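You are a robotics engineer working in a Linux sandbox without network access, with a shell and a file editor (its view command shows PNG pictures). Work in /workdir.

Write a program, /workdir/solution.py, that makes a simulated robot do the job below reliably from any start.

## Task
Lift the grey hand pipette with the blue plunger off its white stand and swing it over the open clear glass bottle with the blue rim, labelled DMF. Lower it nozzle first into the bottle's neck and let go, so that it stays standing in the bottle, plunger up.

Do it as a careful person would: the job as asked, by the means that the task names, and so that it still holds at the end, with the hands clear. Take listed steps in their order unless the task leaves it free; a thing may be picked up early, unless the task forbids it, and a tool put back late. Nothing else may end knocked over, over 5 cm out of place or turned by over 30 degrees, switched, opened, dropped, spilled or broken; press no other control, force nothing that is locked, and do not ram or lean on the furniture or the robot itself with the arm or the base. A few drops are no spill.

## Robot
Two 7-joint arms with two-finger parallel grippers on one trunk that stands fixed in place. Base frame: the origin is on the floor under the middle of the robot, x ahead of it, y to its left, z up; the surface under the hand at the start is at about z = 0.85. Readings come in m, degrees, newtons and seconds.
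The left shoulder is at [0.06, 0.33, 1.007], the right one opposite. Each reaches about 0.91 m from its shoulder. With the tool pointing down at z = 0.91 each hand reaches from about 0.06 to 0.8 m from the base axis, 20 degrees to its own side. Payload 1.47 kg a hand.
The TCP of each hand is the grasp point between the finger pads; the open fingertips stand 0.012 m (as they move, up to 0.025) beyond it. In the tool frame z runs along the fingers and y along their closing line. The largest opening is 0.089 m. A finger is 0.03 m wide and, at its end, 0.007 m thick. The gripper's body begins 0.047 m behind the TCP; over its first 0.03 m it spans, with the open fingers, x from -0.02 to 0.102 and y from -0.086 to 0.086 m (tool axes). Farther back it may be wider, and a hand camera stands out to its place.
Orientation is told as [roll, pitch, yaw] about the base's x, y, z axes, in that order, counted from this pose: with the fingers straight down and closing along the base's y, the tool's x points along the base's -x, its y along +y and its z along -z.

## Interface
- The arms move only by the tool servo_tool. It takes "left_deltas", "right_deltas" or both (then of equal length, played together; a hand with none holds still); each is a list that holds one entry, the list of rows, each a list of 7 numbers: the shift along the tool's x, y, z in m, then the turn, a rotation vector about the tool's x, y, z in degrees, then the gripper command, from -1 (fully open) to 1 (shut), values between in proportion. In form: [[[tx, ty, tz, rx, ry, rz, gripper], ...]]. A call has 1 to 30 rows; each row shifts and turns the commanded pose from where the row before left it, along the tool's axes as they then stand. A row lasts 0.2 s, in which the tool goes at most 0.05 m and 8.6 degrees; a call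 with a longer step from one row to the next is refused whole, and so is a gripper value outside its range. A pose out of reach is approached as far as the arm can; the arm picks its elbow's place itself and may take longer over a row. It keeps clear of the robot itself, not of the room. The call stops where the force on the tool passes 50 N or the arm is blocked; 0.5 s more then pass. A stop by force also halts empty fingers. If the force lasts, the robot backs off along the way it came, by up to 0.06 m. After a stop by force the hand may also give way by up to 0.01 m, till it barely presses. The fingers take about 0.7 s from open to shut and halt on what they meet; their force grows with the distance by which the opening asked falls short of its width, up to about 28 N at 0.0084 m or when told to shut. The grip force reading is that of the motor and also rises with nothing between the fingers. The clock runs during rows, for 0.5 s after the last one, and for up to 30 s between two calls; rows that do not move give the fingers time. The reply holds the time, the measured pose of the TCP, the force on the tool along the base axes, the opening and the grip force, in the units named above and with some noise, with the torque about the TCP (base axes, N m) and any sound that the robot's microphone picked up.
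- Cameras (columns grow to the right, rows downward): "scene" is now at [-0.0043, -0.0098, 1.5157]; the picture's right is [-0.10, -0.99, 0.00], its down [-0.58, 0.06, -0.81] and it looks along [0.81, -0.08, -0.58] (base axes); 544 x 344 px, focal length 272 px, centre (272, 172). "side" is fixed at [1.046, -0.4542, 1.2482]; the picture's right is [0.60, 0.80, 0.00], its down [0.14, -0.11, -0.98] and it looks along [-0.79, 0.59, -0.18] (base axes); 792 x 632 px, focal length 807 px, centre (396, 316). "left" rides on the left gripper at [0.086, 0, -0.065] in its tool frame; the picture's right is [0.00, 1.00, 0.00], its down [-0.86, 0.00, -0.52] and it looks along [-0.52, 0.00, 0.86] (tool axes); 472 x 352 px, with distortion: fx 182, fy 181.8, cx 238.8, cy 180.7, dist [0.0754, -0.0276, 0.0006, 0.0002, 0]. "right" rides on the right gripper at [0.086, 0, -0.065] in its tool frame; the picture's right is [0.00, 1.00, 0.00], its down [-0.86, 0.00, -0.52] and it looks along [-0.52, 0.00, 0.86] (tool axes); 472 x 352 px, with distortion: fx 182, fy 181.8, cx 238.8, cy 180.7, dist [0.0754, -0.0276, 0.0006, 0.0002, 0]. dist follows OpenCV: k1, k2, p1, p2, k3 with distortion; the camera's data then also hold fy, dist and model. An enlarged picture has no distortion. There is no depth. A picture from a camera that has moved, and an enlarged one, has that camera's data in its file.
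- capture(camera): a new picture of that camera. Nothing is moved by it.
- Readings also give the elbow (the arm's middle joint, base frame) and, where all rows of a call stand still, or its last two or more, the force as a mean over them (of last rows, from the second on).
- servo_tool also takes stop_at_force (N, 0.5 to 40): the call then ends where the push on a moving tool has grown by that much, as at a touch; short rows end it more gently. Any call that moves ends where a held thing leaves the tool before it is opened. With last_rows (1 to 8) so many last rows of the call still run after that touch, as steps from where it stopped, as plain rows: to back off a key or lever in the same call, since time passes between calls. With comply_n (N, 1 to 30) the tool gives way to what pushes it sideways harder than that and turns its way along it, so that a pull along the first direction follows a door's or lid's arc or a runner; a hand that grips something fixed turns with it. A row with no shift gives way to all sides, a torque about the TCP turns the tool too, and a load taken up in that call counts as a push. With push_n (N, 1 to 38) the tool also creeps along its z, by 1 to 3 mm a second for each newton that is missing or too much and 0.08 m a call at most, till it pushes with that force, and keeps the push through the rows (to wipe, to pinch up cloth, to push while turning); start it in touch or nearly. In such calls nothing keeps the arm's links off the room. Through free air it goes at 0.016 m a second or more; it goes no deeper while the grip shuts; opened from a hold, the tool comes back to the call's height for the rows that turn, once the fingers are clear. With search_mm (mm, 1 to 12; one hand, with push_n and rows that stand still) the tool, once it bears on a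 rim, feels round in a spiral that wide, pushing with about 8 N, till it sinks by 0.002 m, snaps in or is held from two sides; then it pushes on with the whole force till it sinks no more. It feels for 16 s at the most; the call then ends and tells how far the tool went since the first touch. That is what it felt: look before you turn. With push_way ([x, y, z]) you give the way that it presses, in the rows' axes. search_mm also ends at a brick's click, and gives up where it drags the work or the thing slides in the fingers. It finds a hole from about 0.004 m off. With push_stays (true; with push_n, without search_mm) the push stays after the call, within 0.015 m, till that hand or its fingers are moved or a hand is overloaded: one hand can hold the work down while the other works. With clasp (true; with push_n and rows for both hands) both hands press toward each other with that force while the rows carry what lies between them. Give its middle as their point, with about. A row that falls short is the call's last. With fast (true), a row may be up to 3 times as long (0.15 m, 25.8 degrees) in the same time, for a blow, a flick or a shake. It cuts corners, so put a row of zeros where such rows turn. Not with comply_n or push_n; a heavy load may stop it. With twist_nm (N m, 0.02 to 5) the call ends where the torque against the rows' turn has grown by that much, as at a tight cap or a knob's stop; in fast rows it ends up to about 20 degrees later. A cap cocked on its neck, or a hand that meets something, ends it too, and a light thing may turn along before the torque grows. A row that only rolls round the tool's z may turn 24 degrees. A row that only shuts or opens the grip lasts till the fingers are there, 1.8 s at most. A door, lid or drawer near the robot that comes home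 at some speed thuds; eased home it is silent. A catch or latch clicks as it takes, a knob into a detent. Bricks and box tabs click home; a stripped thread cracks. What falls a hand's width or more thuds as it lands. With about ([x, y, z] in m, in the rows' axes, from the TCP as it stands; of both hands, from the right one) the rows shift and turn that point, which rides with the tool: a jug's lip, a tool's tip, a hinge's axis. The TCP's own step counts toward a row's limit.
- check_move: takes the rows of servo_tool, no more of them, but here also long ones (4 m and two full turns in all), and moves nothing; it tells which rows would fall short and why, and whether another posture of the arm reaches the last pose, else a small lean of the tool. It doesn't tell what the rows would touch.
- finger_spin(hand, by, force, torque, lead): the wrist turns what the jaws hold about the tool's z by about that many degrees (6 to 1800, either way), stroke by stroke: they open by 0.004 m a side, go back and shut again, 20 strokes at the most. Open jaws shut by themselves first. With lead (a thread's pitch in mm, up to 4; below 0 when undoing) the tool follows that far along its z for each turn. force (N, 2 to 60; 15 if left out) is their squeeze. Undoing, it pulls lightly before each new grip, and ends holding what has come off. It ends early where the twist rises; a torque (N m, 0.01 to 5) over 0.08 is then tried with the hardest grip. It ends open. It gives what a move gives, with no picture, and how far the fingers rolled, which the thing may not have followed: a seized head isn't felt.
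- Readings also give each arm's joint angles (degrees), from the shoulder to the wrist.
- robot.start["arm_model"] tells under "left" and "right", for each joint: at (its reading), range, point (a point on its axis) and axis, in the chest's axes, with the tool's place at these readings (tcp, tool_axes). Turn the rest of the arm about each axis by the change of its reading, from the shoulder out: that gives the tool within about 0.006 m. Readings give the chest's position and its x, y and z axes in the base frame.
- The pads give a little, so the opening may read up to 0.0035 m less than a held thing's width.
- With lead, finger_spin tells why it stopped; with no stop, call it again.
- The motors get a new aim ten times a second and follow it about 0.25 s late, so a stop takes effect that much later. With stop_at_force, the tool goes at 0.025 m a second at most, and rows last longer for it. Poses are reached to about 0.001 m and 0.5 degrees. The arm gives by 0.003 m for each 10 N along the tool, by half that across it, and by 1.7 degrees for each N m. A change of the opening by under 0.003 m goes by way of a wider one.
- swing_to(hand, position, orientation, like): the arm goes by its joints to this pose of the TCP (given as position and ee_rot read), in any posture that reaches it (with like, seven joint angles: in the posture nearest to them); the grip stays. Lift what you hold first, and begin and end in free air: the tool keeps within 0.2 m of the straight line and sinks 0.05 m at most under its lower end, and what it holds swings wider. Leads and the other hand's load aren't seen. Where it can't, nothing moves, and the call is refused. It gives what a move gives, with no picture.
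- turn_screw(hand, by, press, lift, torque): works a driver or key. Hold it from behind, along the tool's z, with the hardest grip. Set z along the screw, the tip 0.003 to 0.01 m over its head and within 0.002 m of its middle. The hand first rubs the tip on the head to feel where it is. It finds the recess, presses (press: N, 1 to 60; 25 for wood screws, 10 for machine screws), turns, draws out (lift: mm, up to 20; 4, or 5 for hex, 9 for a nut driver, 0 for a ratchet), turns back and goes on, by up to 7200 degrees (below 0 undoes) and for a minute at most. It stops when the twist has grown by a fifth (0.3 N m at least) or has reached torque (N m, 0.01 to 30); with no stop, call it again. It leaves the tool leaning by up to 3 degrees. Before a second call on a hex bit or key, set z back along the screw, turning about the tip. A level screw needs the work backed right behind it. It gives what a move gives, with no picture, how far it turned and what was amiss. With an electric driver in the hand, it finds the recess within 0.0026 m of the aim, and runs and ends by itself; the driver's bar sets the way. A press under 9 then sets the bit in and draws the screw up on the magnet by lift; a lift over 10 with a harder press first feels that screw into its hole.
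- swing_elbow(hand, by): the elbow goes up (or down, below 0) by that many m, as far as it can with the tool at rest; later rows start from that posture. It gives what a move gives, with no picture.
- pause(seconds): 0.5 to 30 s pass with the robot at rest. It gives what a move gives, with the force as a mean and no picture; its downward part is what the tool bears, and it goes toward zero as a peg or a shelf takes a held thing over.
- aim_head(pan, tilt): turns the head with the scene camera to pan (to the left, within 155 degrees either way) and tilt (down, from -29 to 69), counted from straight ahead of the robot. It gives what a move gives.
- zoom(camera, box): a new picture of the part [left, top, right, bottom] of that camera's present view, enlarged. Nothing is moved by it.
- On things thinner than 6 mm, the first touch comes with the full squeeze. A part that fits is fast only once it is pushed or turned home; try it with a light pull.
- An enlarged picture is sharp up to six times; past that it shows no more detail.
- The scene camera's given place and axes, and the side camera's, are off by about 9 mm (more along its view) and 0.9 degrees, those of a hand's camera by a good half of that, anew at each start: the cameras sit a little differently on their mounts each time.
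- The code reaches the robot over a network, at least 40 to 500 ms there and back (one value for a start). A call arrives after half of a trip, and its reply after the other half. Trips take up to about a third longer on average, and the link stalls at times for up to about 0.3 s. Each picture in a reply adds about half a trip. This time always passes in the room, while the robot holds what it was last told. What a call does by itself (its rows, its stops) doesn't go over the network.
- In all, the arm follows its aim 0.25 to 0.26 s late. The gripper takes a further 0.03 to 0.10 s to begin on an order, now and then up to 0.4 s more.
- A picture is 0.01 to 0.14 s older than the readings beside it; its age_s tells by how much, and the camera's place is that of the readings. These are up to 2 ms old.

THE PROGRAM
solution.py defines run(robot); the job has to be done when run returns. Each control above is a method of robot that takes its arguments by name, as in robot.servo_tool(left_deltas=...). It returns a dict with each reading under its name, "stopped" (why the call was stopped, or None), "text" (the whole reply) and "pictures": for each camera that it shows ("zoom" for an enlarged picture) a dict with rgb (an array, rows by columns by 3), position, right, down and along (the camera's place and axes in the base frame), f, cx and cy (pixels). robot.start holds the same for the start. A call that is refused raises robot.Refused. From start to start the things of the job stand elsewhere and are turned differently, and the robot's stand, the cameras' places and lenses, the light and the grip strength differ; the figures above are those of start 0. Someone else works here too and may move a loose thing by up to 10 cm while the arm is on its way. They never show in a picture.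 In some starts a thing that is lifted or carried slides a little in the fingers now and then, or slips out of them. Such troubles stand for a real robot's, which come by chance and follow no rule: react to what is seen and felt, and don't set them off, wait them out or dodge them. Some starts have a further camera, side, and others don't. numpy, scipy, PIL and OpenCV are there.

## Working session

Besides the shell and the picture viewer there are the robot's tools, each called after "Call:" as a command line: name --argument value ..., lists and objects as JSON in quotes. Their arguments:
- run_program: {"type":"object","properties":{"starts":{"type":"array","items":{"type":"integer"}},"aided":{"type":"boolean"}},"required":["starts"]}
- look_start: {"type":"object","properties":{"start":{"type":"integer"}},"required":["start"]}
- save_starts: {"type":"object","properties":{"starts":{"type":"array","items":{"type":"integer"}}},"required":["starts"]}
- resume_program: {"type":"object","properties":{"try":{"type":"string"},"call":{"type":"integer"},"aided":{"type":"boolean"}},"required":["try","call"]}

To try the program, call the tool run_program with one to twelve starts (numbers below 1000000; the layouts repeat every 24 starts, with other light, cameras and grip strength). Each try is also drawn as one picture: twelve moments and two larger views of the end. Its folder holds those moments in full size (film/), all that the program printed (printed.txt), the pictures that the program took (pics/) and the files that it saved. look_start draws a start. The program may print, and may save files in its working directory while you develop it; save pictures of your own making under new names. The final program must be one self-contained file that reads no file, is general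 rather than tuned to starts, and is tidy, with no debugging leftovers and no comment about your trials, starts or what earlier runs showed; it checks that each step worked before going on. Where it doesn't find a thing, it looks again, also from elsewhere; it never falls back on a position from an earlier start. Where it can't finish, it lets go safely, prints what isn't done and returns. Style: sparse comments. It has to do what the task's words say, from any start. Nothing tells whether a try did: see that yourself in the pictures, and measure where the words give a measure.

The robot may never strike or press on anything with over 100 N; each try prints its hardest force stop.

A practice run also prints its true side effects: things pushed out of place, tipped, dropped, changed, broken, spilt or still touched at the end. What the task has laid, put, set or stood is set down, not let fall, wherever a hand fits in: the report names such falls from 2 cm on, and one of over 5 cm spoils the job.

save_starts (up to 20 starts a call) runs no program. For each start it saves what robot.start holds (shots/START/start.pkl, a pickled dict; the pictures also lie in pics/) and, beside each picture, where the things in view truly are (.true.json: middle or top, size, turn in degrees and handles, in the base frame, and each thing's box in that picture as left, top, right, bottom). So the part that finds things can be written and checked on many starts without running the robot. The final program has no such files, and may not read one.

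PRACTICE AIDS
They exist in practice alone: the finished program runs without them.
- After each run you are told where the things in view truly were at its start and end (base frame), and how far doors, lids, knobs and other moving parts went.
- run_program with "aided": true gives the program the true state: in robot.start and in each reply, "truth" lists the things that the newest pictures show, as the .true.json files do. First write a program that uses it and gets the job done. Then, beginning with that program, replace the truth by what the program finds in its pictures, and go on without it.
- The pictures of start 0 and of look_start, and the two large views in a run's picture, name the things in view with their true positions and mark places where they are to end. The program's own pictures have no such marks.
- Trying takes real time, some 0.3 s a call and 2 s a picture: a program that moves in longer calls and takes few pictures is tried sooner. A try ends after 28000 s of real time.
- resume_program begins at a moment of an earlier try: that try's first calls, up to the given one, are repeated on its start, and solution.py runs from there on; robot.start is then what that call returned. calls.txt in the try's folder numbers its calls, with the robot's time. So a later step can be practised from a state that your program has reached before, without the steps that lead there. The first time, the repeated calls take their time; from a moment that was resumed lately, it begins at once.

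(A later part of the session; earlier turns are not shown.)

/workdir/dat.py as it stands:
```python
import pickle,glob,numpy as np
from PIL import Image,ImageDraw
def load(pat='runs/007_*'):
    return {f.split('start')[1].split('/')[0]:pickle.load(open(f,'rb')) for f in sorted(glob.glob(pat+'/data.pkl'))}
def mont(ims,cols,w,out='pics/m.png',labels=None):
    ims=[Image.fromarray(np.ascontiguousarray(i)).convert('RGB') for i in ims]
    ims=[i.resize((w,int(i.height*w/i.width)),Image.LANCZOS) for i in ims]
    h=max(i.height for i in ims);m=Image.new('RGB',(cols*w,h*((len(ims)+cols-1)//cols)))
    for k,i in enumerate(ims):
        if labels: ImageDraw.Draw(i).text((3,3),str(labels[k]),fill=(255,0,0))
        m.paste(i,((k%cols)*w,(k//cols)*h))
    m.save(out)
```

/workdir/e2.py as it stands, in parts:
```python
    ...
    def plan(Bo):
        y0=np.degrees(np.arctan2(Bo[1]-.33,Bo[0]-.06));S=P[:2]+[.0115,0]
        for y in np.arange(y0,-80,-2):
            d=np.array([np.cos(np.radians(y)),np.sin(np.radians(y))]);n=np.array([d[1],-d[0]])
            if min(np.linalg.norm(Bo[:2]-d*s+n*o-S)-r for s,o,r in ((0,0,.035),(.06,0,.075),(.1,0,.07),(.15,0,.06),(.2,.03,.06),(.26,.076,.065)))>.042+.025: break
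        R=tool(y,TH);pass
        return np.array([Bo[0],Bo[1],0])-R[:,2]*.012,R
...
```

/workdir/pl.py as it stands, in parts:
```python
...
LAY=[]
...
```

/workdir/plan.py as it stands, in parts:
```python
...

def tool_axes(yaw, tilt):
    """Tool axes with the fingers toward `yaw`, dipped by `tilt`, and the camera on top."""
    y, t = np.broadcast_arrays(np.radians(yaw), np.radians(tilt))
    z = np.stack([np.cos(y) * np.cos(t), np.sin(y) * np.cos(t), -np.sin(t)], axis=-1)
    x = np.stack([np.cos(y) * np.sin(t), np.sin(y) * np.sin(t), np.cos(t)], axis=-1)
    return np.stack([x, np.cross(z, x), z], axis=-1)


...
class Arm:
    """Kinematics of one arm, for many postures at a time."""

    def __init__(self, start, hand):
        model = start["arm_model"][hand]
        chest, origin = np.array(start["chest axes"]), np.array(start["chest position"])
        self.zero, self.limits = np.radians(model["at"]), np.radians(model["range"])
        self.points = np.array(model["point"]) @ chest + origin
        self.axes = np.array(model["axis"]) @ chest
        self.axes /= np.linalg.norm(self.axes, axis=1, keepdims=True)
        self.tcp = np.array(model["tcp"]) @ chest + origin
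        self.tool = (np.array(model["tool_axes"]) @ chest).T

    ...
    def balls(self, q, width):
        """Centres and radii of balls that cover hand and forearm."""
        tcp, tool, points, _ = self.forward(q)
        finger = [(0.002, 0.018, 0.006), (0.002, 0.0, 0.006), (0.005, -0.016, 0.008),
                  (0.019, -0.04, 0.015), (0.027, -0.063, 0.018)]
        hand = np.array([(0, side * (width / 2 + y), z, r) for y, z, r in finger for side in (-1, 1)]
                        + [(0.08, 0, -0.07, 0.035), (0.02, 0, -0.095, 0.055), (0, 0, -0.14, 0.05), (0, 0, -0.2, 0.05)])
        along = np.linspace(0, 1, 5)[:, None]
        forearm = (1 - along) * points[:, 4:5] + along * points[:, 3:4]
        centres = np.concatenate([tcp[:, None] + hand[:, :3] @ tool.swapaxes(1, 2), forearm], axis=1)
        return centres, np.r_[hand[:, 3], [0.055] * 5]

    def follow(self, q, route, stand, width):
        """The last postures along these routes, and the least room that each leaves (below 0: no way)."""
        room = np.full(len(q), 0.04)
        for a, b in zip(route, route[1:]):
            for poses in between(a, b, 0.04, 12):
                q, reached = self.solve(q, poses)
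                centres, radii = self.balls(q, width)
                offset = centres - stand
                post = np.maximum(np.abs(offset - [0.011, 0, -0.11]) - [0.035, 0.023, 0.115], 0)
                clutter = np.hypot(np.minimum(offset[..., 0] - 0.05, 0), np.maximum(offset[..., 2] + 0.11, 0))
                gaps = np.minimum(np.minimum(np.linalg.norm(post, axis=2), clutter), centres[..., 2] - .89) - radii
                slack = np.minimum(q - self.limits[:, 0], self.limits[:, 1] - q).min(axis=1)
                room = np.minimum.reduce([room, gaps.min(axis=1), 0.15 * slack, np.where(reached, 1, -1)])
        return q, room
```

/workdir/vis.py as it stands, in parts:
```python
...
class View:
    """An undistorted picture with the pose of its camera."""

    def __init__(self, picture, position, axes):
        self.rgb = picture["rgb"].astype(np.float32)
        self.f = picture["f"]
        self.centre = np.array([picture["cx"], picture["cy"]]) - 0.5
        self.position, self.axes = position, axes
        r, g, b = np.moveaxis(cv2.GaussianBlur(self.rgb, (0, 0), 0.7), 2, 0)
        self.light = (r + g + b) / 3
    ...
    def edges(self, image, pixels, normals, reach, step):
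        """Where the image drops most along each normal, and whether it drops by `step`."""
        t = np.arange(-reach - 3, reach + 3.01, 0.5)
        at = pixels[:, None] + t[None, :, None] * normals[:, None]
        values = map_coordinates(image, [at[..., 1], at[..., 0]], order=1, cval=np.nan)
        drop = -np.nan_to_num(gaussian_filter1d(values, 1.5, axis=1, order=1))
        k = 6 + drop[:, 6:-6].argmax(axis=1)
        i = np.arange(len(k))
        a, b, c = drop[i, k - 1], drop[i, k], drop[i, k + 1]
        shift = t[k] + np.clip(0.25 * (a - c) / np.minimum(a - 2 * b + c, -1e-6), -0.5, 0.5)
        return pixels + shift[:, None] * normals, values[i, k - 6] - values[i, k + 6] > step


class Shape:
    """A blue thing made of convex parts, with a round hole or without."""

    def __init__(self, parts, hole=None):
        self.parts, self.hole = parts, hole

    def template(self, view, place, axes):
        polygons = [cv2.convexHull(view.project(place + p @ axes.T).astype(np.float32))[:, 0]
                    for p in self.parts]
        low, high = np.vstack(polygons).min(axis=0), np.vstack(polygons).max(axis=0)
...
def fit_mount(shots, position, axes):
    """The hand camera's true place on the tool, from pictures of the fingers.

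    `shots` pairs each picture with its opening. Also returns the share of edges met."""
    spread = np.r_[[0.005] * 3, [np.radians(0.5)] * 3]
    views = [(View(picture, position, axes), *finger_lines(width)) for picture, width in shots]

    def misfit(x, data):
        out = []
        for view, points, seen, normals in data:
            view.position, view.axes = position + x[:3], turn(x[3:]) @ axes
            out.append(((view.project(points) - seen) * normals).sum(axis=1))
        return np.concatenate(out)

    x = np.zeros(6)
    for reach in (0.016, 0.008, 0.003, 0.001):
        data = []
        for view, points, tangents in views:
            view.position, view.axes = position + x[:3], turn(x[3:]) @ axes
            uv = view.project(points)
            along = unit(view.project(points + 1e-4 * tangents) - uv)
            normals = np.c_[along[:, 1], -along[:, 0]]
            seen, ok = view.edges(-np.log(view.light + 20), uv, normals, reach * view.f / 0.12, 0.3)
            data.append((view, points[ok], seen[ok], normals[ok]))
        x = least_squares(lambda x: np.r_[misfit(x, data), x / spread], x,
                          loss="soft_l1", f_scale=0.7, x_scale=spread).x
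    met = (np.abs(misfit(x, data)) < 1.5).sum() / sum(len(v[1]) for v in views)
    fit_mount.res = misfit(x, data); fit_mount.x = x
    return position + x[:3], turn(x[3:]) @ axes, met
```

```bash
mkdir -p /workdir/src && cd /workdir && cat > src/a_head.py <<'E'
"""Takes the hand pipette off its stand and leaves it standing in the open DMF bottle."""

import cv2
import numpy as np
from scipy.ndimage import gaussian_filter1d, map_coordinates
from scipy.optimize import least_squares
from scipy.spatial.transform import Rotation

UP = np.array([0.0, 0.0, 1.0])
BENCH = 0.85

# Labware, in m. The pipette's place is the middle of its collar's underside.
FORK_HEIGHT = 0.2145
RIM_HEIGHT = 0.142
PIPETTE_LENGTH = 0.171
BODY_WIDTH = 0.021

# The fingers hold the body from the side, under the fork.
TILT = 15.0
BITE = 0.012
GRIP_BELOW = 0.039
FULL_WIDTH = 0.089
APPROACH_WIDTH = 0.045
RELEASE_WIDTH = 0.058
CARRY_HEIGHT = BENCH + 0.39

# Joint angles to set out from; they are the same for both arms.
POSTURES = np.radians([[64, -45, -14, 131, -55, 49, 55], [40, -43, 0, 134, -36, 38, 43],
                       [88, -51, -24, 130, -70, 64, 63], [2, -50, 25, 135, 12, 32, 8]])


class Setback(Exception):
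    """A step did not work."""


def unit(v):
    return v / np.linalg.norm(v, axis=-1, keepdims=True)


def turn(rotvec):
    return Rotation.from_rotvec(rotvec).as_matrix()


def heading(yaw):
    y = np.radians(yaw)
    return np.stack([np.cos(y), np.sin(y), np.zeros_like(y)], axis=-1)


def fingertip(width):
    """How far the fingertips stand beyond the TCP at this opening."""
    return np.sqrt(0.055 ** 2 - (width / 2 - 0.009) ** 2) - 0.030


E
cat > src/b_vis.py <<'E'
# ---------------------------------------------------------------- seeing

def circle(radius, z, n=72):
    return radius * heading(np.arange(n) * 360 / n) + z * UP


def disc(radius, low, high, fillet):
    rings = []
    for a in np.radians([0, 22, 45, 68, 90]):
        r, dz = radius - fillet * (1 - np.cos(a)), fillet * (1 - np.sin(a))
        rings += [circle(r, low + dz), circle(r, high - dz)]
    return np.vstack(rings)


def camera_pose(picture):
    return np.array(picture["position"]), np.c_[picture["right"], picture["down"], picture["along"]]


class View:
    """An undistorted picture with the pose of its camera."""

    def __init__(self, picture, position, axes):
        self.f = picture["f"]
        self.centre = np.array([picture["cx"], picture["cy"]]) - 0.5
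        self.position, self.axes = position, axes
        r, g, b = np.moveaxis(cv2.GaussianBlur(picture["rgb"].astype(np.float32), (0, 0), 0.7), 2, 0)
        self.light = (r + g + b) / 3
        self.chroma = b - (r + g) / 2
        strength = (b - np.maximum(r, g)) / (b + 20)
        # The loose screw caps are a deeper, redder blue than collar and rim.
        self.blue = ((strength > 0.2) & (g - r > 0.18 * (b - r))).astype(np.uint8)

    def project(self, points):
        d = (points - self.position) @ self.axes
        return self.centre + self.f * d[..., :2] / d[..., 2:]

    def on_level(self, pixel, z):
        ray = self.axes @ np.r_[(pixel - self.centre) / self.f, 1.0]
        return self.position + ray * (z - self.position[2]) / min(ray[2], -1e-3)

    @staticmethod
    def sample(image, pixels):
        return map_coordinates(image, [pixels[..., 1], pixels[..., 0]], order=1, cval=np.nan)

    def edges(self, image, pixels, normals, reach, step):
        """Where the image drops most along each normal, and whether it drops by `step`."""
        t = np.arange(-reach - 3, reach + 3.01, 0.5)
        values = self.sample(image, pixels[:, None] + t[None, :, None] * normals[:, None])
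        drop = -np.nan_to_num(gaussian_filter1d(values, 1.5, axis=1, order=1))
        k = 6 + drop[:, 6:-6].argmax(axis=1)
        i = np.arange(len(k))
        a, b, c = drop[i, k - 1], drop[i, k], drop[i, k + 1]
        shift = t[k] + np.clip(0.25 * (a - c) / np.minimum(a - 2 * b + c, -1e-6), -0.5, 0.5)
        return pixels + shift[:, None] * normals, values[i, k - 6] - values[i, k + 6] > step


class Shape:
    """A blue thing made of convex parts, with a round hole or without."""

    def __init__(self, parts, hole=None):
        self.parts, self.hole = parts, hole

    def template(self, view, place, axes):
        polygons = [cv2.convexHull(view.project(place + p @ axes.T).astype(np.float32))[:, 0]
                    for p in self.parts]
        low, high = np.vstack(polygons).min(axis=0), np.vstack(polygons).max(axis=0)
        band = max(2, int(0.14 * (high - low).max()))
        corner = np.floor(low) - band - 1
        inside = np.zeros(tuple((high - corner + band + 2).astype(int))[::-1], np.uint8)
        for p in polygons:
            cv2.fillPoly(inside, [np.round((p - corner) * 16).astype(np.int32)], 1, shift=4)
        around = cv2.dilate(inside, np.ones((2 * band + 1,) * 2, np.uint8))
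        if self.hole is not None:
            p = view.project(place + self.hole @ axes.T)
            cv2.fillPoly(inside, [np.round((p - corner) * 16).astype(np.int32)], 0, shift=4)
        around = around - inside
        weights = inside / max(inside.sum(), 1) - 1.5 * around / around.sum()
        return weights.astype(np.float32), corner

    def search(self, view, z, axes=np.eye(3)):
        """Scores up to 1 and places at height z where the picture shows this shape, best first."""
        _, _, stats, middles = cv2.connectedComponentsWithStats(view.blue)
        found = []
        for (x, y, w, h, area), middle in zip(stats[1:], middles[1:]):
            place = view.on_level(middle, z)
            depth = (place - view.position) @ view.axes[:, 2]
            if not 0.045 < depth < 1.5 or area < 4e-5 * (view.f / depth) ** 2:
                continue
            weights, corner = self.template(view, place, axes)
            pad = max(weights.shape)
            window = np.pad(view.blue, pad)[y:y + h + 2 * pad, x:x + w + 2 * pad]
            match = cv2.matchTemplate(window.astype(np.float32), weights, cv2.TM_CCORR)
            _, score, _, best = cv2.minMaxLoc(match)
            shift = np.array(best) + [x - pad, y - pad] - corner
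            found.append((score, view.on_level(view.project(place) + shift, z)))
        return sorted(found, key=lambda f: -f[0])

    def outline(self, view, place, axes):
        normals = circle(1, 0, 40)[:, :2]
        points = [p[(view.project(place + p @ axes.T) @ normals.T).argmax(axis=0)] for p in self.parts]
        outward = [normals] * len(points)
        if self.hole is not None:
            uv = view.project(place + self.hole @ axes.T)
            points.append(self.hole[(uv @ normals.T).argmax(axis=0)])
            outward.append(-normals)
        return np.vstack(points), np.vstack(outward)

    def fit(self, view, place, axes=np.eye(3), sink=0.02, lean=1e-5):
        """Fits the outline to the picture; height and lean give way by about `sink` and `lean`.

        Returns the place, the axes and the share of the outline that was met."""
        spread = np.array([0.02, 0.02, sink, lean, lean])
        x = np.zeros(5)

        def placed(x):
            return place + x[:3], axes @ turn([x[3], x[4], 0])

        def misfit(x, points, seen, normals):
            p, a = placed(x)
            return ((view.project(p + points @ a.T) - seen) * normals).sum(axis=1)

        scale = view.f / np.linalg.norm(place - view.position)
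        for reach in (0.003, 0.002, 0.001, 0.0006):
            p, a = placed(x)
            points, normals = self.outline(view, p, a)
            seen, ok = view.edges(view.chroma, view.project(p + points @ a.T), normals,
                                  max(2.0, reach * scale), 22)
            if ok.sum() < 12:
                return place, axes, 0.0
            data = points[ok], seen[ok], normals[ok]
            x = least_squares(lambda x: np.r_[misfit(x, *data), x / spread], x,
                              loss="soft_l1", f_scale=0.6, x_scale=spread).x
        met = (np.abs(misfit(x, *data)) < max(1.0, 0.0004 * scale)).sum() / len(points)
        return *placed(x), met


HEAD = Shape([disc(0.01664, 0.0, 0.01105, 0.0021), disc(0.00826, 0.0273, 0.03324, 0.0019)])
RIM = Shape([disc(0.02215, -0.00285, 0.0, 0.0003)], hole=circle(0.01787, 0.0))


def finger_lines(width):
    """Points on the fingers' visible edges in the tool frame, with their tangents."""
    tip, rows = fingertip(width), []
    for side in (-1, 1):
        y = side * width / 2
        rows += [[x, y, tip - 0.0007, side, 0, 0] for x in np.linspace(-0.009, 0.009, 8)]
        rows += [[-0.0154, y, tip - d, 0, 0, side] for d in np.linspace(0.006, 0.026, 8)]
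        rows += [[0.015, y + side * d, tip - 0.0018, 0, 1, 0] for d in np.linspace(0.003, 0.0056, 4)]
    rows = np.array(rows)
    return rows[:, :3], rows[:, 3:]


def fit_mount(shots, position, axes):
    """The hand camera's true place on the tool, from pictures of the fingers.

    `shots` pairs each picture with its opening. Also returns the share of edges met."""
    spread = np.r_[[0.005] * 3, [np.radians(0.5)] * 3]
    views = [(View(picture, position, axes), *finger_lines(width)) for picture, width in shots]

    def misfit(x, data):
        out = []
        for view, points, seen, normals in data:
            view.position, view.axes = position + x[:3], turn(x[3:]) @ axes
            out.append(((view.project(points) - seen) * normals).sum(axis=1))
        return np.concatenate(out)

    x = np.zeros(6)
    for reach in (0.016, 0.008, 0.003, 0.001):
        data = []
        for view, points, tangents in views:
            view.position, view.axes = position + x[:3], turn(x[3:]) @ axes
            uv = view.project(points)
            along = unit(view.project(points + 1e-4 * tangents) - uv)
            normals = np.c_[along[:, 1], -along[:, 0]]
            dark = -view.light if reach < 0.002 else -80 * np.log(view.light + 20)
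            seen, ok = view.edges(dark, uv, normals, reach * view.f / 0.12, 25)
            data.append((view, points[ok], seen[ok], normals[ok]))
        x = least_squares(lambda x: np.r_[misfit(x, data), x / spread], x,
                          loss="soft_l1", f_scale=0.7, x_scale=spread).x
    met = (np.abs(misfit(x, data)) < 1.5).sum() / sum(len(v[1]) for v in views)
    return position + x[:3], turn(x[3:]) @ axes, met


def plate_yaw(view, stand):
    """The way into the fork, from the white foot plate under it, and the share of its edge met."""
    s = np.linspace(-0.8, 0.8, 12)
    one = np.ones_like(s)
    square = np.vstack([np.c_[one, s], np.c_[-one, s], np.c_[s, one], np.c_[s, -one]])
    outward = np.trunc(square)
    yaws = np.arange(-89.0, 90.0)
    ahead, left = heading(yaws)[:, None], heading(yaws + 90)[:, None]
    whiteness = []
    for margin in (-0.004, 0.006):
        xy = square * [0.06, 0.05] + margin * outward
        points = stand - (FORK_HEIGHT - 0.008) * UP + xy[:, :1] * ahead + xy[:, 1:] * left
        whiteness.append(view.sample(view.chroma / (view.light + 20), view.project(points)))
    met = np.clip(np.nan_to_num(whiteness[0] - whiteness[1]) / 0.06, 0, 1).mean(axis=1)
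    met = gaussian_filter1d(met, 3, mode="wrap")
    return yaws[met.argmax()], met.max()


E
cat src/a_head.py src/b_vis.py > v2.py && cat > tv2.py <<'E'
from dat import *
from v2 import *
np.set_printoptions(precision=1,suppress=True,linewidth=220)
D=load()
for s,d in D.items():
    p,R=d[8]['pose'];gp,ga=camera_pose(d[8]['pic']);m0=R.T@(gp-p),R.T@ga
    mp,ma,met=fit_mount([(d[i]['pic'],d[i]['w']) for i in (8,12)],*m0)
    o=f"{s} met {met:.2f}"
    for i in (9,13,15,10):
        x=d[i];p,R=x['pose'];v=View(x['pic'],p+R@mp,R@ma)
        S,T=(RIM,x['B']*[1,1,0]+[0,0,.992]) if i==10 else (HEAD,x['P']*[1,1,0]+[0,0,1.0645])
        c=S.search(v,T[2])
        q,_,met=S.fit(v,c[0][1],sink=.0005 if i==10 else .02);o+=f" | {c[0][0]:.2f} {(q-T)*1e3} {met:.2f}"
        if i==15: q,a,met=S.fit(v,c[0][1],lean=.2);o+=f" lean {np.degrees(a[:2,2])}"
    for i in (11,14):
        x=d[i];p,R=x['pose'];v=View(x['pic'],p+R@mp,R@ma);o+=' yaw %d %.2f'%plate_yaw(v,x['P']*[1,1,0]+[0,0,1.0645])+' off %.2f'%plate_yaw(v,x['P']*[1,1,0]+[0.02,0,1.0645])[1]
    print(o)
E
python tv2.py
```

```text
24 met 1.00 | 0.98 [-0.4 -0.  -0.4] 0.74 | 0.96 [ 0.1 -0.3 -0.1] 0.99 | 0.94 [ 0.3 -0.3 -0.6] 0.99 lean [ 0.2 -0.1] | 0.87 [-0.7  0.2 -0.3] 0.81 yaw 1 0.87 off 0.46 yaw 0 0.88 off 0.45
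26 met 1.00 | 0.96 [0.2 0.  0.7] 0.74 | 0.90 [ 0.2 -0.1  1.4] 0.99 | 0.86 [-0.5  0.   0.8] 0.99 lean [-0.5  0.3] | 0.87 [0.4 0.3 1.9] 0.89 yaw 0 0.88 off 0.48 yaw 0 0.90 off 0.47
27 met 0.99 | 0.97 [0.5 0.6 1. ] 0.76 | 0.95 [-0.2  0.1 -0. ] 0.99 | 0.92 [-0.2 -0.4  0.2] 0.99 lean [-0.2  0.1] | 0.91 [1.5 1.1 0.9] 0.95 yaw 0 0.87 off 0.48 yaw -1 0.85 off 0.43
28 met 1.00 | 0.98 [ 0.1 -0.1 -0.1] 0.76 | 0.94 [0.5 0.5 0.4] 0.99 | 0.93 [ 0.1 -0.5 -0.3] 0.99 lean [0. 0.] | 0.35 [ 0.6 -0.3 -0.2] 0.59 yaw 0 0.87 off 0.46 yaw -1 0.88 off 0.45
37 met 1.00 | 0.96 [0.2 1.6 1.3] 0.79 | 0.93 [-0.6  0.1  0.6] 0.99 | 0.88 [-0.1 -0.2  0.1] 0.99 lean [-0.3  0. ] | 0.87 [1.7 1.7 0.4] 0.93 yaw 0 0.86 off 0.47 yaw 0 0.88 off 0.44
39 met 0.96 | 0.98 [-0.6  0.   0.3] 0.70 | 0.95 [-0.2  0.1  0.2] 0.99 | 0.92 [-0.3 -0.  -0.1] 0.99 lean [-0.1  0.1] | 0.87 [-0.3  0.3 -0.2] 0.91 yaw 1 0.88 off 0.48 yaw 0 0.85 off 0.40
41 met 1.00 | 0.98 [-0.4  0.   0.4] 0.76 | 0.94 [ 0.2 -0.2 -0.7] 0.91 | 0.94 [ 0.4 -0.4 -0.8] 0.99 lean [ 0.1 -0.2] | 0.85 [ 0.3  0.5 -0.4] 0.93 yaw 0 0.87 off 0.46 yaw -1 0.86 off 0.43
47 met 1.00 | 0.97 [ 0.3 -0.4  0.4] 0.70 | 0.94 [-0.4  0.   0.3] 0.99 | 0.91 [-0.5 -0.2  0.1] 0.99 lean [-0.3  0. ] | 0.92 [ 0.8 -0.7  2.3] 0.89 yaw 0 0.88 off 0.47 yaw -1 0.89 off 0.46
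49 met 1.00 | 0.97 [0.5 0.2 0.2] 0.70 | 0.93 [-0.2  0.3  0.2] 0.99 | 0.91 [-0.2 -0.2 -0. ] 0.99 lean [-0.5  0.1] | 0.66 [0.4 0.7 0.1] 0.53 yaw 0 0.88 off 0.46 yaw -1 0.88 off 0.46
56 met 1.00 | 0.98 [0.4 0.  0.2] 0.74 | 0.95 [ 0.1 -0.   0.2] 0.99 | 0.91 [ 0.3 -0.1  0.3] 0.99 lean [-0.2  0. ] | 0.90 [1.2 0.8 0.2] 0.93 yaw 0 0.88 off 0.48 yaw -1 0.88 off 0.45
```

```bash
cd /workdir && cat > src/c_plan.py <<'E'
# ---------------------------------------------------------------- planning

def tool_axes(yaw, tilt):
    """Tool axes with the fingers toward `yaw` and dipped by `tilt`, the camera on top."""
    yaw, tilt = np.broadcast_arrays(yaw, np.radians(tilt))
    cos, sin = np.cos(tilt)[..., None], np.sin(tilt)[..., None]
    x, z = sin * heading(yaw) + cos * UP, cos * heading(yaw) - sin * UP
    return np.stack([x, np.cross(z, x), z], axis=-1)


def pose(point, yaw, tilt=TILT):
    """The grasp point, yaw and tilt in one row, or in one row for each of many."""
    out = np.empty(np.broadcast_shapes(np.shape(point)[:-1], np.shape(yaw)) + (5,))
    out[..., :3], out[..., 3], out[..., 4] = point, yaw, tilt
    return out


def at_height(poses, z):
    poses = poses.copy()
    poses[..., 2] = z
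    return poses


def tcp_of(poses):
    axes = tool_axes(poses[..., 3], poses[..., 4])
    return poses[..., :3] - BITE * axes[..., 2], axes


def between(a, b, step, angle):
    d = np.abs(b - a)
    n = max(np.linalg.norm(d[..., :3], axis=-1).max() / step, d[..., 3:].sum(axis=-1).max() / angle)
    return np.linspace(a, b, int(n) + 2)[1:]


def fetch_route(stand, facing, yaw):
    """Three poses to look from, the grasp, and the way over the fork's lips and up."""
    grasp, ahead = stand - GRIP_BELOW * UP, heading(yaw)
    out = pose(grasp - 0.054 * heading(facing) + 0.018 * UP, yaw)
    return [pose(grasp - 0.125 * ahead + 0.18 * UP, yaw, 20), pose(grasp - 0.11 * ahead + 0.05 * UP, yaw),
            pose(grasp - 0.06 * ahead + 0.012 * UP, yaw), pose(grasp, yaw),
            pose(grasp + 0.005 * UP, yaw), out, at_height(out, CARRY_HEIGHT)]


def delivery_route(rim, yaw, tilt=TILT):
    """Over the bottle, down till the fingers nearly touch its rim, back and up."""
    low = rim + (0.003 + 0.015 * np.cos(np.radians(tilt)) + 0.013 * np.sin(np.radians(tilt))) * UP
    down, back = pose(low, yaw, tilt), pose(low - 0.06 * tool_axes(yaw, tilt)[..., 2], yaw, tilt)
    return [at_height(down, CARRY_HEIGHT), down, back, at_height(back, CARRY_HEIGHT)]


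def obstacles(stand, facing, rim=None):
    """Boxes as middle, yaw and half sizes: the stand, the bench, the labware on its far part, the bottle."""
    boxes = [(stand + 0.011 * heading(facing) - 0.11 * UP, facing, [0.035, 0.023, 0.115]),
             (np.zeros(3), 0.0, [2, 2, BENCH + 0.04]),
             (np.array([stand[0] + 1.05, 0, 0]), 0.0, [1, 2, BENCH + 0.125])]
    return boxes if rim is None else boxes + [(rim - 0.07 * UP, 0.0, [0.025, 0.025, 0.07])]


class Arm:
    """Kinematics of one arm, for many postures at a time."""

    def __init__(self, start, hand):
        model = start["arm_model"][hand]
        chest, origin = np.array(start["chest axes"]), np.array(start["chest position"])
        self.zero, self.limits = np.radians(model["at"]), np.radians(model["range"])
        self.points = np.array(model["point"]) @ chest + origin
        self.axes = unit(np.array(model["axis"]) @ chest)
        self.tcp = np.array(model["tcp"]) @ chest + origin
        self.tool = (np.array(model["tool_axes"]) @ chest).T

    def forward(self, q):
        r, t = np.tile(np.eye(3), (len(q), 1, 1)), np.zeros((len(q), 3))
        points, axes = [], []
        for point, axis, angle in zip(self.points, self.axes, (q - self.zero).T):
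            points.append(r @ point + t)
            axes.append(r @ axis)
            r = r @ turn(angle[:, None] * axis)
            t = points[-1] - r @ point
        return r @ self.tcp + t, r @ self.tool, np.stack(points, axis=1), np.stack(axes, axis=1)

    def solve(self, q, poses):
        """The postures that the servo finds from `q` on, and whether they reach the poses."""
        goal, goal_axes = tcp_of(poses)
        for _ in range(4):
            tcp, tool, points, axes = self.forward(q)
            twist = Rotation.from_matrix(goal_axes @ tool.swapaxes(1, 2)).as_rotvec()
            error = np.c_[goal - tcp, 0.3 * twist]
            jt = np.concatenate([np.cross(axes, tcp[:, None] - points), 0.3 * axes], axis=2)
            step = (jt @ np.linalg.solve(jt.swapaxes(1, 2) @ jt + 1e-4 * np.eye(6), error[..., None]))[..., 0]
            q = q + step / np.maximum(1, np.abs(step).max(axis=1, keepdims=True) / 0.3)
        return q, np.linalg.norm(error, axis=1) < 0.001

    def balls(self, q, width):
        """Centres and radii of balls that cover hand and forearm."""
        tcp, tool, points, _ = self.forward(q)
        finger = [(0.002, 0.018, 0.006), (0.002, 0.0, 0.006), (0.005, -0.016, 0.008),
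                  (0.019, -0.04, 0.015), (0.027, -0.063, 0.018)]
        body = [(0.08, 0, -0.07, 0.035), (0.02, 0, -0.095, 0.055), (0, 0, -0.14, 0.05), (0, 0, -0.2, 0.05)]
        hand = np.array([(0, side * (width / 2 + y), z, r) for y, z, r in finger for side in (-1, 1)] + body)
        along = np.linspace(0, 1, 5)[:, None]
        forearm = (1 - along) * points[:, 4:5] + along * points[:, 3:4]
        centres = np.concatenate([tcp[:, None] + hand[:, :3] @ tool.swapaxes(1, 2), forearm], axis=1)
        return centres, np.r_[hand[:, 3], [0.055] * 5]

    def follow(self, q, route, boxes, width):
        """The last postures along these routes, and the least room that each leaves (below 0: no way)."""
        room = np.full(len(q), 0.025)
        for a, b in zip(route, route[1:]):
            for poses in between(a, b, 0.04, 12):
                q, reached = self.solve(q, poses)
                slack = np.minimum(q - self.limits[:, 0], self.limits[:, 1] - q).min(axis=1)
                room = np.minimum(room, np.where(reached, 0.1 * slack, -1))
                centres, radii = self.balls(q, width)
                for middle, yaw, half in boxes:
                    beyond = np.maximum(np.abs((centres - middle) @ turn(np.radians(yaw) * UP)) - half, 0)
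                    room = np.minimum(room, (np.linalg.norm(beyond, axis=2) - radii).min(axis=1))
        return q, room

    def plan_delivery(self, q, starts, boxes, rim, tilt=TILT):
        """For each posture, the merit of the best way to the bottle (below 0: none) and its yaw."""
        yaws = np.arange(-120.0, 121.0, 10.0)
        q, starts, yaw = q.repeat(len(yaws), 0), starts.repeat(len(yaws), 0), np.tile(yaws, len(q))
        _, room = self.follow(q, [starts] + delivery_route(rim, yaw, tilt), boxes, RELEASE_WIDTH)
        merit = np.where(room > 0.003, room + 0.005 - 2e-5 * np.abs(yaw - starts[:, 3]), -1).reshape(-1, len(yaws))
        return merit.max(axis=1) + 2e-4 * (merit > 0).sum(axis=1), yaws[merit.argmax(axis=1)]

    def plan_fetch(self, postures, start, stand, facing, rim):
        """The merit of the best way to do it all (below 0: none), its posture and its grasp yaw."""
        q, yaw = postures.repeat(3, 0), np.tile(facing + np.array([-18.0, 0.0, 18.0]), len(postures))
        route = [np.tile(start, (len(q), 1))] + fetch_route(stand, facing, yaw)
        q, room = self.follow(q, route, obstacles(stand, facing, rim), APPROACH_WIDTH)
        merit, _ = self.plan_delivery(q, route[-1], obstacles(stand, facing), rim)
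        folded = np.maximum(0, self.follow_fold(postures.repeat(3, 0), route[:2]) - 2.3)
        merit = np.where((room > 0) & (merit > 0), merit + room + 0.02 - 0.02 * folded, -1)
        best = merit.argmax()
        return merit[best], postures[best // 3], yaw[best]

    def follow_fold(self, q, route):
        return self.follow(q, route, [], 0)[0][:, 3]


E
cat > src/d_robot.py <<'E'
# ---------------------------------------------------------------- the robot

class Link:
    """The robot with its latest readings."""

    def __init__(self, robot):
        self.robot, self.readings = robot, dict(robot.start)

    def call(self, control, **arguments):
        try:
            reply = getattr(self.robot, control)(**arguments)
        except self.robot.Refused as refusal:
            raise Setback(f"{control} was refused: {refusal}") from None
        self.readings.update(reply)
        return reply


class Camera:
    """A camera that zooms in on places."""

    def __init__(self, link, name):
        self.link, self.name = link, name
        self.lens = link.robot.start["pictures"][name]
        self.shift, self.twist = np.zeros(3), np.eye(3)
        self.calibrated = False

    def given_pose(self):
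        return camera_pose(self.lens)

    def zoom(self, box):
        return self.link.call("zoom", camera=self.name, box=[int(v) for v in box])["pictures"]["zoom"]

    def look(self, point, half):
        """An enlarged view of what lies within `half` of the point; None where that is out of view."""
        position, axes = self.given_pose()
        x, y, depth = ((point - position) @ axes - self.shift) @ self.twist
        height, width = self.lens["rgb"].shape[:2]
        if depth < 0.03:
            return None
        middle = np.array([self.lens["cx"], self.lens["cy"]]) + self.lens["f"] * np.array([x, y]) / depth
        if not (0 < middle[0] < width and 0 < middle[1] < height):
            return None
        size = np.clip(self.lens["f"] * half / depth, height / 12, height / 2) * np.array([width / height, 1])
        middle = np.clip(middle, size, [width, height] - size)
        picture = self.zoom([*(middle - size), *(middle + size)])
        position, axes = camera_pose(picture)
        return View(picture, position + axes @ self.shift, axes @ self.twist)

    def find(self, shape, around, half, sink=0.02):
        """The shape's place within about `half` of `around` and at that height, or None."""
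        view = self.look(around, half)
        for score, place in shape.search(view, around[2])[:3] if view else []:
            if score < 0.2 or np.linalg.norm(place - around) > 2 * half:
                continue
            close = view if half < 0.07 else self.look(place, 0.05)
            for score, exact in shape.search(close, around[2])[:2] if close else []:
                exact, _, met = shape.fit(close, exact, sink=sink)
                note("find", self.name, shape is RIM, half, score, met, exact)
                if score > 0.25 and met > 0.45 and np.linalg.norm(exact - place) < 0.08:
                    return exact
        return None


class Head(Camera):
    def aim(self, pan, tilt):
        self.link.call("aim_head", pan=pan, tilt=tilt)
        self.lens = self.link.call("capture", camera=self.name)["pictures"][self.name]


class Hand(Camera):
    """An arm with its gripper and camera."""

    def __init__(self, link, name):
        super().__init__(link, name)
        self.side = 1 if name == "left" else -1
        self.arm = Arm(link.robot.start, name)
        self.command = -1.0
        (tcp, axes), (position, camera_axes) = self.tool(), camera_pose(self.lens)
        self.mount = axes.T @ (position - tcp), axes.T @ camera_axes
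        self.parking = pose([0.28, 0.45 * self.side, 1.27], 180.0, 90.0)
        self.staging = pose([0.43, 0.1 * self.side, 1.25], -15.0 * self.side, 30.0)

    def read(self, what):
        return np.array(self.link.readings[f"{self.name}_{what}"])

    def tool(self):
        axes = Rotation.from_euler("xyz", self.read("ee_rot"), degrees=True).as_matrix() * [-1, 1, -1]
        return self.read("position"), axes

    def given_pose(self):
        tcp, axes = self.tool()
        return tcp + axes @ self.mount[0], axes @ self.mount[1]

    def pose(self):
        tcp, axes = self.tool()
        return pose(tcp + BITE * axes[:, 2], np.degrees(np.arctan2(axes[0, 1], -axes[1, 1])),
                    np.degrees(np.arctan2(-axes[2, 2], axes[2, 0])))

    def posture(self):
        return np.radians(self.read("joint angles"))[None]

    def holds(self):
        return self.command == 1 and abs(self.read("grip_width") - BODY_WIDTH) < 0.004

    def servo(self, rows, **options):
        return self.link.call("servo_tool", **{f"{self.name}_deltas": [rows]}, **options)["stopped"]

    def grip(self, width):
        self.command = float(1 - 2 * width / FULL_WIDTH)
        self.servo([[0.0] * 6 + [self.command]] * 2)

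    def glide(self, goal, step, **options):
        """Goes straight toward the pose. Returns how far from it the hand ends."""
        start, (tcp, axes), rows = self.pose(), self.tool(), []
        start[3] += 360 * round((goal[3] - start[3]) / 360)
        for next_tcp, next_axes in zip(*tcp_of(between(start, goal, step, 6))):
            twist = Rotation.from_matrix(axes.T @ next_axes).as_rotvec(degrees=True)
            rows.append(np.r_[(next_tcp - tcp) @ axes, twist, self.command].tolist())
            tcp, axes = next_tcp, next_axes
        for first in range(0, len(rows), 30):
            if self.servo(rows[first:first + 30], **options):
                break
        return np.linalg.norm(self.pose()[:3] - goal[:3])

    def move(self, goal, step=0.035, within=0.005):
        held = self.holds()
        for _ in range(2):
            off = self.glide(goal, step)
            if held and not self.holds():
                raise Setback("the pipette slipped out of the fingers")
            if off < within or self.link.readings["stopped"]:
                break
        if off > 0.01:
            raise Setback(f"the {self.name} hand stopped {off:.3f} m short")

    def swing(self, goal, posture):
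        tcp, axes = tcp_of(goal)
        angles = Rotation.from_matrix(axes * [-1, 1, -1]).as_euler("xyz", degrees=True)
        self.link.call("swing_to", hand=self.name, position=tcp.tolist(), orientation=angles.tolist(),
                       like=np.degrees(posture).tolist())
        if np.linalg.norm(self.pose()[:3] - goal[:3]) > 0.02:
            raise Setback(f"the {self.name} arm did not finish its swing")

    def calibrate(self):
        """Finds how the camera really sits on the hand from its view of the fingers."""
        shots = []
        for width, span in ((FULL_WIDTH, 0.72), (APPROACH_WIDTH, 0.5)):
            self.grip(width)
            middle = np.array([self.lens["cx"], self.lens["cy"] + 0.36 * self.lens["f"]])
            size = span * self.lens["f"] * np.array([1, 0.72])
            shots.append((self.zoom([*(middle - size), *(middle + size)]), float(self.read("grip_width"))))
        position, axes, met = fit_mount(shots, *self.mount)
        note("calibrate", met, (position - self.mount[0]) * 1e3)
        if met > 0.8:
            self.shift, self.twist = (position - self.mount[0]) @ self.mount[1], self.mount[1].T @ axes
            self.calibrated = True


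E
cat > src/e_job.py <<'E'
# ---------------------------------------------------------------- the job

class Job:
    def __init__(self, robot):
        self.link = Link(robot)
        self.head = Head(self.link, "scene")
        self.hands = [Hand(self.link, "left"), Hand(self.link, "right")]
        self.hand = self.hands[0]
        self.stand = self.rim = None
        self.facing = 0.0

    def survey(self, shape, height, name):
        for camera in (self.head, *self.hands):
            for y in (0.0, 0.35, -0.35):
                place = camera.find(shape, np.array([0.65, y, BENCH + height]), 0.22)
                if place is not None:
                    return np.r_[place[:2], BENCH + height]
        raise Setback(f"the {name} was not found")

    def set_out(self):
        plans = [hand.arm.plan_fetch(POSTURES, hand.staging, self.stand, self.facing, self.rim) for hand in self.hands]
        note("plans", [(round(p[0], 4), np.degrees(p[1][0]).round(), p[2]) for p in plans])
        best = int(np.argmax([plan[0] for plan in plans]))
        merit, posture, yaw = plans[best]
        if merit < 0:
            raise Setback("neither arm can take the pipette to the bottle")
        self.hand = self.hands[best]
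        self.hand.swing(self.hand.staging, posture)
        return yaw

    def take(self):
        yaw = self.set_out()
        hand = self.hand
        hand.move(fetch_route(self.stand, self.facing, yaw)[0])
        hand.calibrate()
        if not hand.calibrated:
            raise Setback("the fingers were not made out")
        stand = hand.find(HEAD, self.stand, 0.14)
        if stand is None:
            raise Setback("the pipette was not found")
        self.stand = stand
        self.facing, met = plate_yaw(hand.look(stand - 0.2 * UP, 0.12), stand)
        note("facing", self.facing, met)
        rim = hand.find(RIM, self.rim, 0.14, sink=0.002)
        if rim is not None:
            self.rim = rim
        merit, _, yaw = hand.arm.plan_fetch(hand.posture(), hand.pose(), self.stand, self.facing, self.rim)
        note("plan", merit, yaw)
        if merit < 0:
            raise Setback("this arm cannot take the pipette to the bottle")
        for stage in (1, 2, 3):
            hand.move(fetch_route(self.stand, self.facing, yaw)[stage], 0.012 if stage == 3 else 0.035, 0.001 if stage == 3 else 0.005)
            stand = hand.find(HEAD, self.stand + 0.0 * UP, 0.05)
            if stand is None or np.linalg.norm(stand - self.stand) > 0.008:
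                raise Setback("the pipette is not where it was")
            self.stand = stand
        route = fetch_route(self.stand, self.facing, yaw)
        hand.grip(0)
        if not hand.holds():
            raise Setback("the fingers did not close on the pipette")
        hand.move(route[4], within=0.001)
        self.inspect()
        hand.move(route[5], 0.015)
        self.inspect()
        hand.move(route[6])

    def inspect(self):
        """The held pipette's collar as an offset from the grasp point, and its axis."""
        hand = self.hand
        grasp = hand.pose()[:3]
        view = hand.look(grasp + (GRIP_BELOW + 0.005) * UP, 0.042)
        found = [f for slid in (0, 0.008, 0.016, 0.024) for f in HEAD.search(view, grasp[2] + GRIP_BELOW - slid)]
        if found:
            score, collar = max(found, key=lambda f: f[0])
            collar, axes, met = HEAD.fit(view, collar, lean=0.2)
            note("inspect", score, met, (collar - grasp) * 1e3, np.degrees(axes[:2, 2]))
            if met > 0.5:
                return collar - grasp, axes[:, 2]
        raise Setback("the pipette was not seen in the fingers")

    def put(self):
        hand = self.hand
        rim = hand.find(RIM, self.rim, 0.06, sink=0.002)
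        if rim is not None:
            self.rim = rim
        merit, yaw = hand.arm.plan_delivery(hand.posture(), hand.pose()[None], obstacles(self.stand, self.facing), self.rim)
        note("delivery", merit, yaw)
        if merit[0] < 0:
            raise Setback("the bottle is out of reach")
        yaw = yaw[0]
        for height in (CARRY_HEIGHT, self.rim[2] + 0.16, self.rim[2] + 0.08):
            goal = at_height(delivery_route(self.rim, yaw)[1], height)
            if height > self.rim[2] + 0.1:
                hand.move(goal)
            else:
                hand.glide(goal, 0.015, stop_at_force=4)
            rim = hand.find(RIM, self.rim, 0.045, sink=0.001)
            if rim is not None:
                self.rim = rim
            elif height > self.rim[2] + 0.1:
                raise Setback("the bottle is not where it was")
            self.inspect()
        route = delivery_route(self.rim, yaw)
        if hand.glide(route[1], 0.01, stop_at_force=4) > 0.008:
            raise Setback("the pipette did not go in")
        hand.grip(0.025)
        self.inspect()
        hand.grip(RELEASE_WIDTH)
        hand.move(route[2], 0.012)
        view = hand.look(self.rim + 0.03 * UP, 0.06)
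        for score, collar in HEAD.search(view, self.rim[2] + 0.034)[:1]:
            collar, axes, met = HEAD.fit(view, collar, lean=0.3)
            note("end", score, met, (collar - self.rim) * 1e3, np.degrees(axes[:2, 2]))
        hand.move(route[3])

    def run(self):
        for hand in self.hands:
            hand.command = 0.9
            hand.move(hand.parking, 0.045)
        self.head.aim(0, 38)
        self.stand = self.survey(HEAD, FORK_HEIGHT, "pipette")
        self.rim = self.survey(RIM, RIM_HEIGHT, "bottle")
        self.take()
        self.put()


def run(robot):
    try:
        Job(robot).run()
    except Setback as setback:
        print(f"Not done: {setback}.")
E
cat > src/z_dev.py <<'E'


# ---- development wrapper
_LOG = open("log.txt", "w")
np.set_printoptions(precision=4, suppress=True, linewidth=220)


def note(*a):
    print("   #", *[round(float(x), 3) if isinstance(x, (float, np.floating)) else x for x in a], file=_LOG, flush=True)


_call = Link.call
_n = [0]


def _logged(self, control, **k):
    try:
        r = _call(self, control, **k)
    except Setback as e:
        print("REFUSED", e, file=_LOG, flush=True)
        raise
    _n[0] += 1
    h = k.get("hand") or ("left" if "left_deltas" in k else "right" if "right_deltas" in k else None)
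    o = f"{_n[0]} t={r.get('clock')} {control} "
    if h and control != "check_move":
        o += f"{h[0]} {r.get(h+'_position')} {r.get(h+'_ee_rot')} q{np.round(r.get(h+'_joint angles')).astype(int).tolist()} F{r.get(h+'_contact_force')} w{r.get(h+'_grip_width')} {r.get(h+'_finger_force')} {r.get('stopped') or ''}"
        o += " ".join(f" {a}={b}" for a, b in r.items() if "sound" in a or "micro" in a or "hear" in a)
    else:
        o += str(k)[:80]
    T = {t["name"]: t for t in r.get("truth", [])}
    if r.get("pictures"):
        o += " ".join(f" {n.split()[-1]}{T[n]['centre']}{T[n].get('tilt')}" for n in ("hand pipette", "glass bottle", "pipette stand") if n in T)
    print(o, file=_LOG, flush=True)
    if r.get("stopped"):
        print("   TEXT", r["text"][:600].replace("\n", " | "), file=_LOG, flush=True)
    return r


Link.call = _logged
_init = Setback.__init__
Setback.__init__ = lambda s, *a: (note("SETBACK", *a), _init(s, *a))[1]
E
cat > build.sh <<'E'
#!/bin/bash
cd /workdir
if [ "$1" = clean ]; then cat src/[a-e]_*.py | grep -v '^ *note(' > solution.py; else cat src/[a-e]_*.py src/z_dev.py $1 > solution.py; fi
cat src/[a-e]_*.py > core.py; echo 'def note(*a): pass' >> core.py
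python -m py_compile solution.py
E
chmod +x build.sh; ./build.sh; python - <<'E'
from core import *
from pl import LAY,st
import time
A=[Arm(st,h) for h in('left','right')]
for n,(S,B) in enumerate(LAY):
    t=time.time()
    print(n,[(lambda p:(round(float(p[0]),4),int(np.degrees(p[1][0])),int(p[2])))(a.plan_fetch(POSTURES,pose([.43,.1*s,1.25],-15.*s,30.),np.r_[S,1.0645],0.,np.r_[B,.992])) for a,s in zip(A,(1,-1))],round(time.time()-t,1))
E
```

```text
0 [(-1.0, 64, -18), (-1.0, 64, -18)] 0.8
1 [(-1.0, 64, -18), (-1.0, 64, -18)] 0.7
2 [(-1.0, 64, -18), (-1.0, 64, -18)] 0.7
3 [(-1.0, 64, -18), (-1.0, 64, -18)] 0.9
4 [(-1.0, 64, -18), (-1.0, 64, -18)] 0.9
5 [(-1.0, 64, -18), (-1.0, 64, -18)] 0.9
6 [(-1.0, 64, -18), (-1.0, 64, -18)] 0.9
7 [(-1.0, 64, -18), (-1.0, 64, -18)] 0.9
8 [(-1.0, 64, -18), (-1.0, 64, -18)] 0.9
9 [(-1.0, 64, -18), (-1.0, 64, -18)] 0.9
10 [(-1.0, 64, -18), (-1.0, 64, -18)] 0.9
11 [(-1.0, 64, -18), (-1.0, 64, -18)] 0.7
12 [(-1.0, 64, -18), (-1.0, 64, -18)] 0.5
13 [(-1.0, 64, -18), (-1.0, 64, -18)] 0.5
14 [(-1.0, 64, -18), (-1.0, 64, -18)] 0.5
15 [(-1.0, 64, -18), (-1.0, 64, -18)] 0.5
16 [(-1.0, 64, -18), (-1.0, 64, -18)] 0.5
17 [(-1.0, 64, -18), (-1.0, 64, -18)] 0.5
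18 [(-1.0, 64, -18), (-1.0, 64, -18)] 0.5
19 [(-1.0, 64, -18), (-1.0, 64, -18)] 0.5
20 [(-1.0, 64, -18), (-1.0, 64, -18)] 0.5
21 [(-1.0, 64, -18), (-1.0, 64, -18)] 0.5
22 [(-1.0, 64, -18), (-1.0, 64, -18)] 0.6
23 [(-1.0, 64, -18), (-1.0, 64, -18)] 0.6
```

```bash
cd /workdir && python - <<'E'
import re
s=open('src/c_plan.py').read()
a=s.index('def obstacles');b=s.index('class Arm')
s=s[:a]+'''def bench_boxes(stand):
    """Obstacles as middle, yaw and half sizes: the bench, and the labware on its part beyond the stand."""
    return [(np.zeros(3), 0.0, [2, 2, BENCH + 0.04]), (np.array([stand[0] + 1.05, 0, 0]), 0.0, [1, 2, BENCH + 0.125])]


def stand_box(stand, facing):
    return stand + 0.011 * heading(facing) - 0.11 * UP, facing, [0.035, 0.023, 0.115]


def bottle_box(rim):
    return rim - 0.07 * UP, 0.0, [0.025, 0.025, 0.07]


'''+s[b:]
a=s.index('        q, room = self.follow(q, route, obstacles')
s=s[:a]+'''        q, room = self.follow(q, route, bench_boxes(stand) + [bottle_box(rim)], APPROACH_WIDTH)
        merit, _ = self.plan_delivery(q, route[-1], bench_boxes(stand) + [stand_box(stand, facing)], rim)
        merit = np.where((room > 0.003) & (merit > 0), merit + room, -1)
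        best = merit.argmax()
        return merit[best], postures[best // 3], yaw[best]


'''
s=s.replace('''        self.points = np.array(model''','''        self.limits[3, 1] = np.radians(170)  # folded further, the wrist nears the shoulder
        self.points = np.array(model''')
open('src/c_plan.py','w').write(s)
s=open('src/e_job.py').read()
s=s.replace("obstacles(self.stand, self.facing)","bench_boxes(self.stand) + [stand_box(self.stand, self.facing)]")
open('src/e_job.py','w').write(s)
E
./build.sh; cat > tp.py <<'E'
from core import *
from pl import LAY,st
import time
A=[Arm(st,h) for h in('left','right')]
for n,(S,B) in enumerate(LAY):
    t=time.time()
    print(n,[(lambda p:(round(float(p[0]),4),int(np.degrees(p[1][0])),int(p[2])))(a.plan_fetch(POSTURES,pose([.43,.1*s,1.25],-15.*s,30.),np.r_[S,1.0645],0.,np.r_[B,.992])) for a,s in zip(A,(1,-1))],round(time.time()-t,1))
E
python tp.py
```

```text
0 [(0.0556, 88, -18), (0.0556, 64, -18)] 0.6
1 [(0.0578, 64, -18), (0.056, 88, 0)] 0.5
2 [(0.056, 40, 18), (-1.0, 64, -18)] 0.5
3 [(0.056, 2, -18), (0.056, 64, -18)] 0.5
4 [(0.0348, 40, 0), (0.0534, 2, -18)] 0.5
5 [(0.0552, 2, -18), (0.0557, 64, -18)] 0.5
6 [(0.0534, 88, -18), (0.0377, 64, 18)] 0.6
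7 [(0.0576, 88, 0), (0.0562, 40, -18)] 0.8
8 [(0.056, 40, 0), (0.0558, 64, -18)] 0.8
9 [(0.0556, 40, -18), (0.0562, 2, -18)] 0.7
10 [(0.0562, 88, 0), (0.056, 64, -18)] 0.6
11 [(0.0558, 40, 18), (0.0546, 88, -18)] 0.7
12 [(0.0558, 40, 0), (-1.0, 64, -18)] 0.7
13 [(0.0364, 40, 18), (0.0519, 2, -18)] 0.6
14 [(0.0556, 40, 0), (0.0556, 88, -18)] 0.7
15 [(0.056, 40, 0), (0.0559, 64, -18)] 0.6
16 [(0.055, 40, -18), (0.0552, 88, -18)] 0.6
17 [(0.0345, 88, -18), (0.0552, 2, -18)] 0.6
18 [(0.0544, 40, 0), (0.0556, 2, -18)] 0.6
19 [(0.0552, 40, -18), (0.0554, 88, -18)] 0.6
20 [(0.0554, 64, -18), (0.0564, 2, -18)] 0.6
21 [(0.0558, 88, -18), (0.0559, 64, -18)] 0.6
22 [(0.056, 40, 0), (0.056, 64, -18)] 0.6
23 [(0.0562, 40, 0), (-1.0, 64, -18)] 0.6
```

```bash
cd /workdir && sed -i 's/merit + room, -1)/merit + room - 5e-5 * np.abs(yaw - facing), -1)/' src/c_plan.py && ./build.sh
```

```text
(no output)
```

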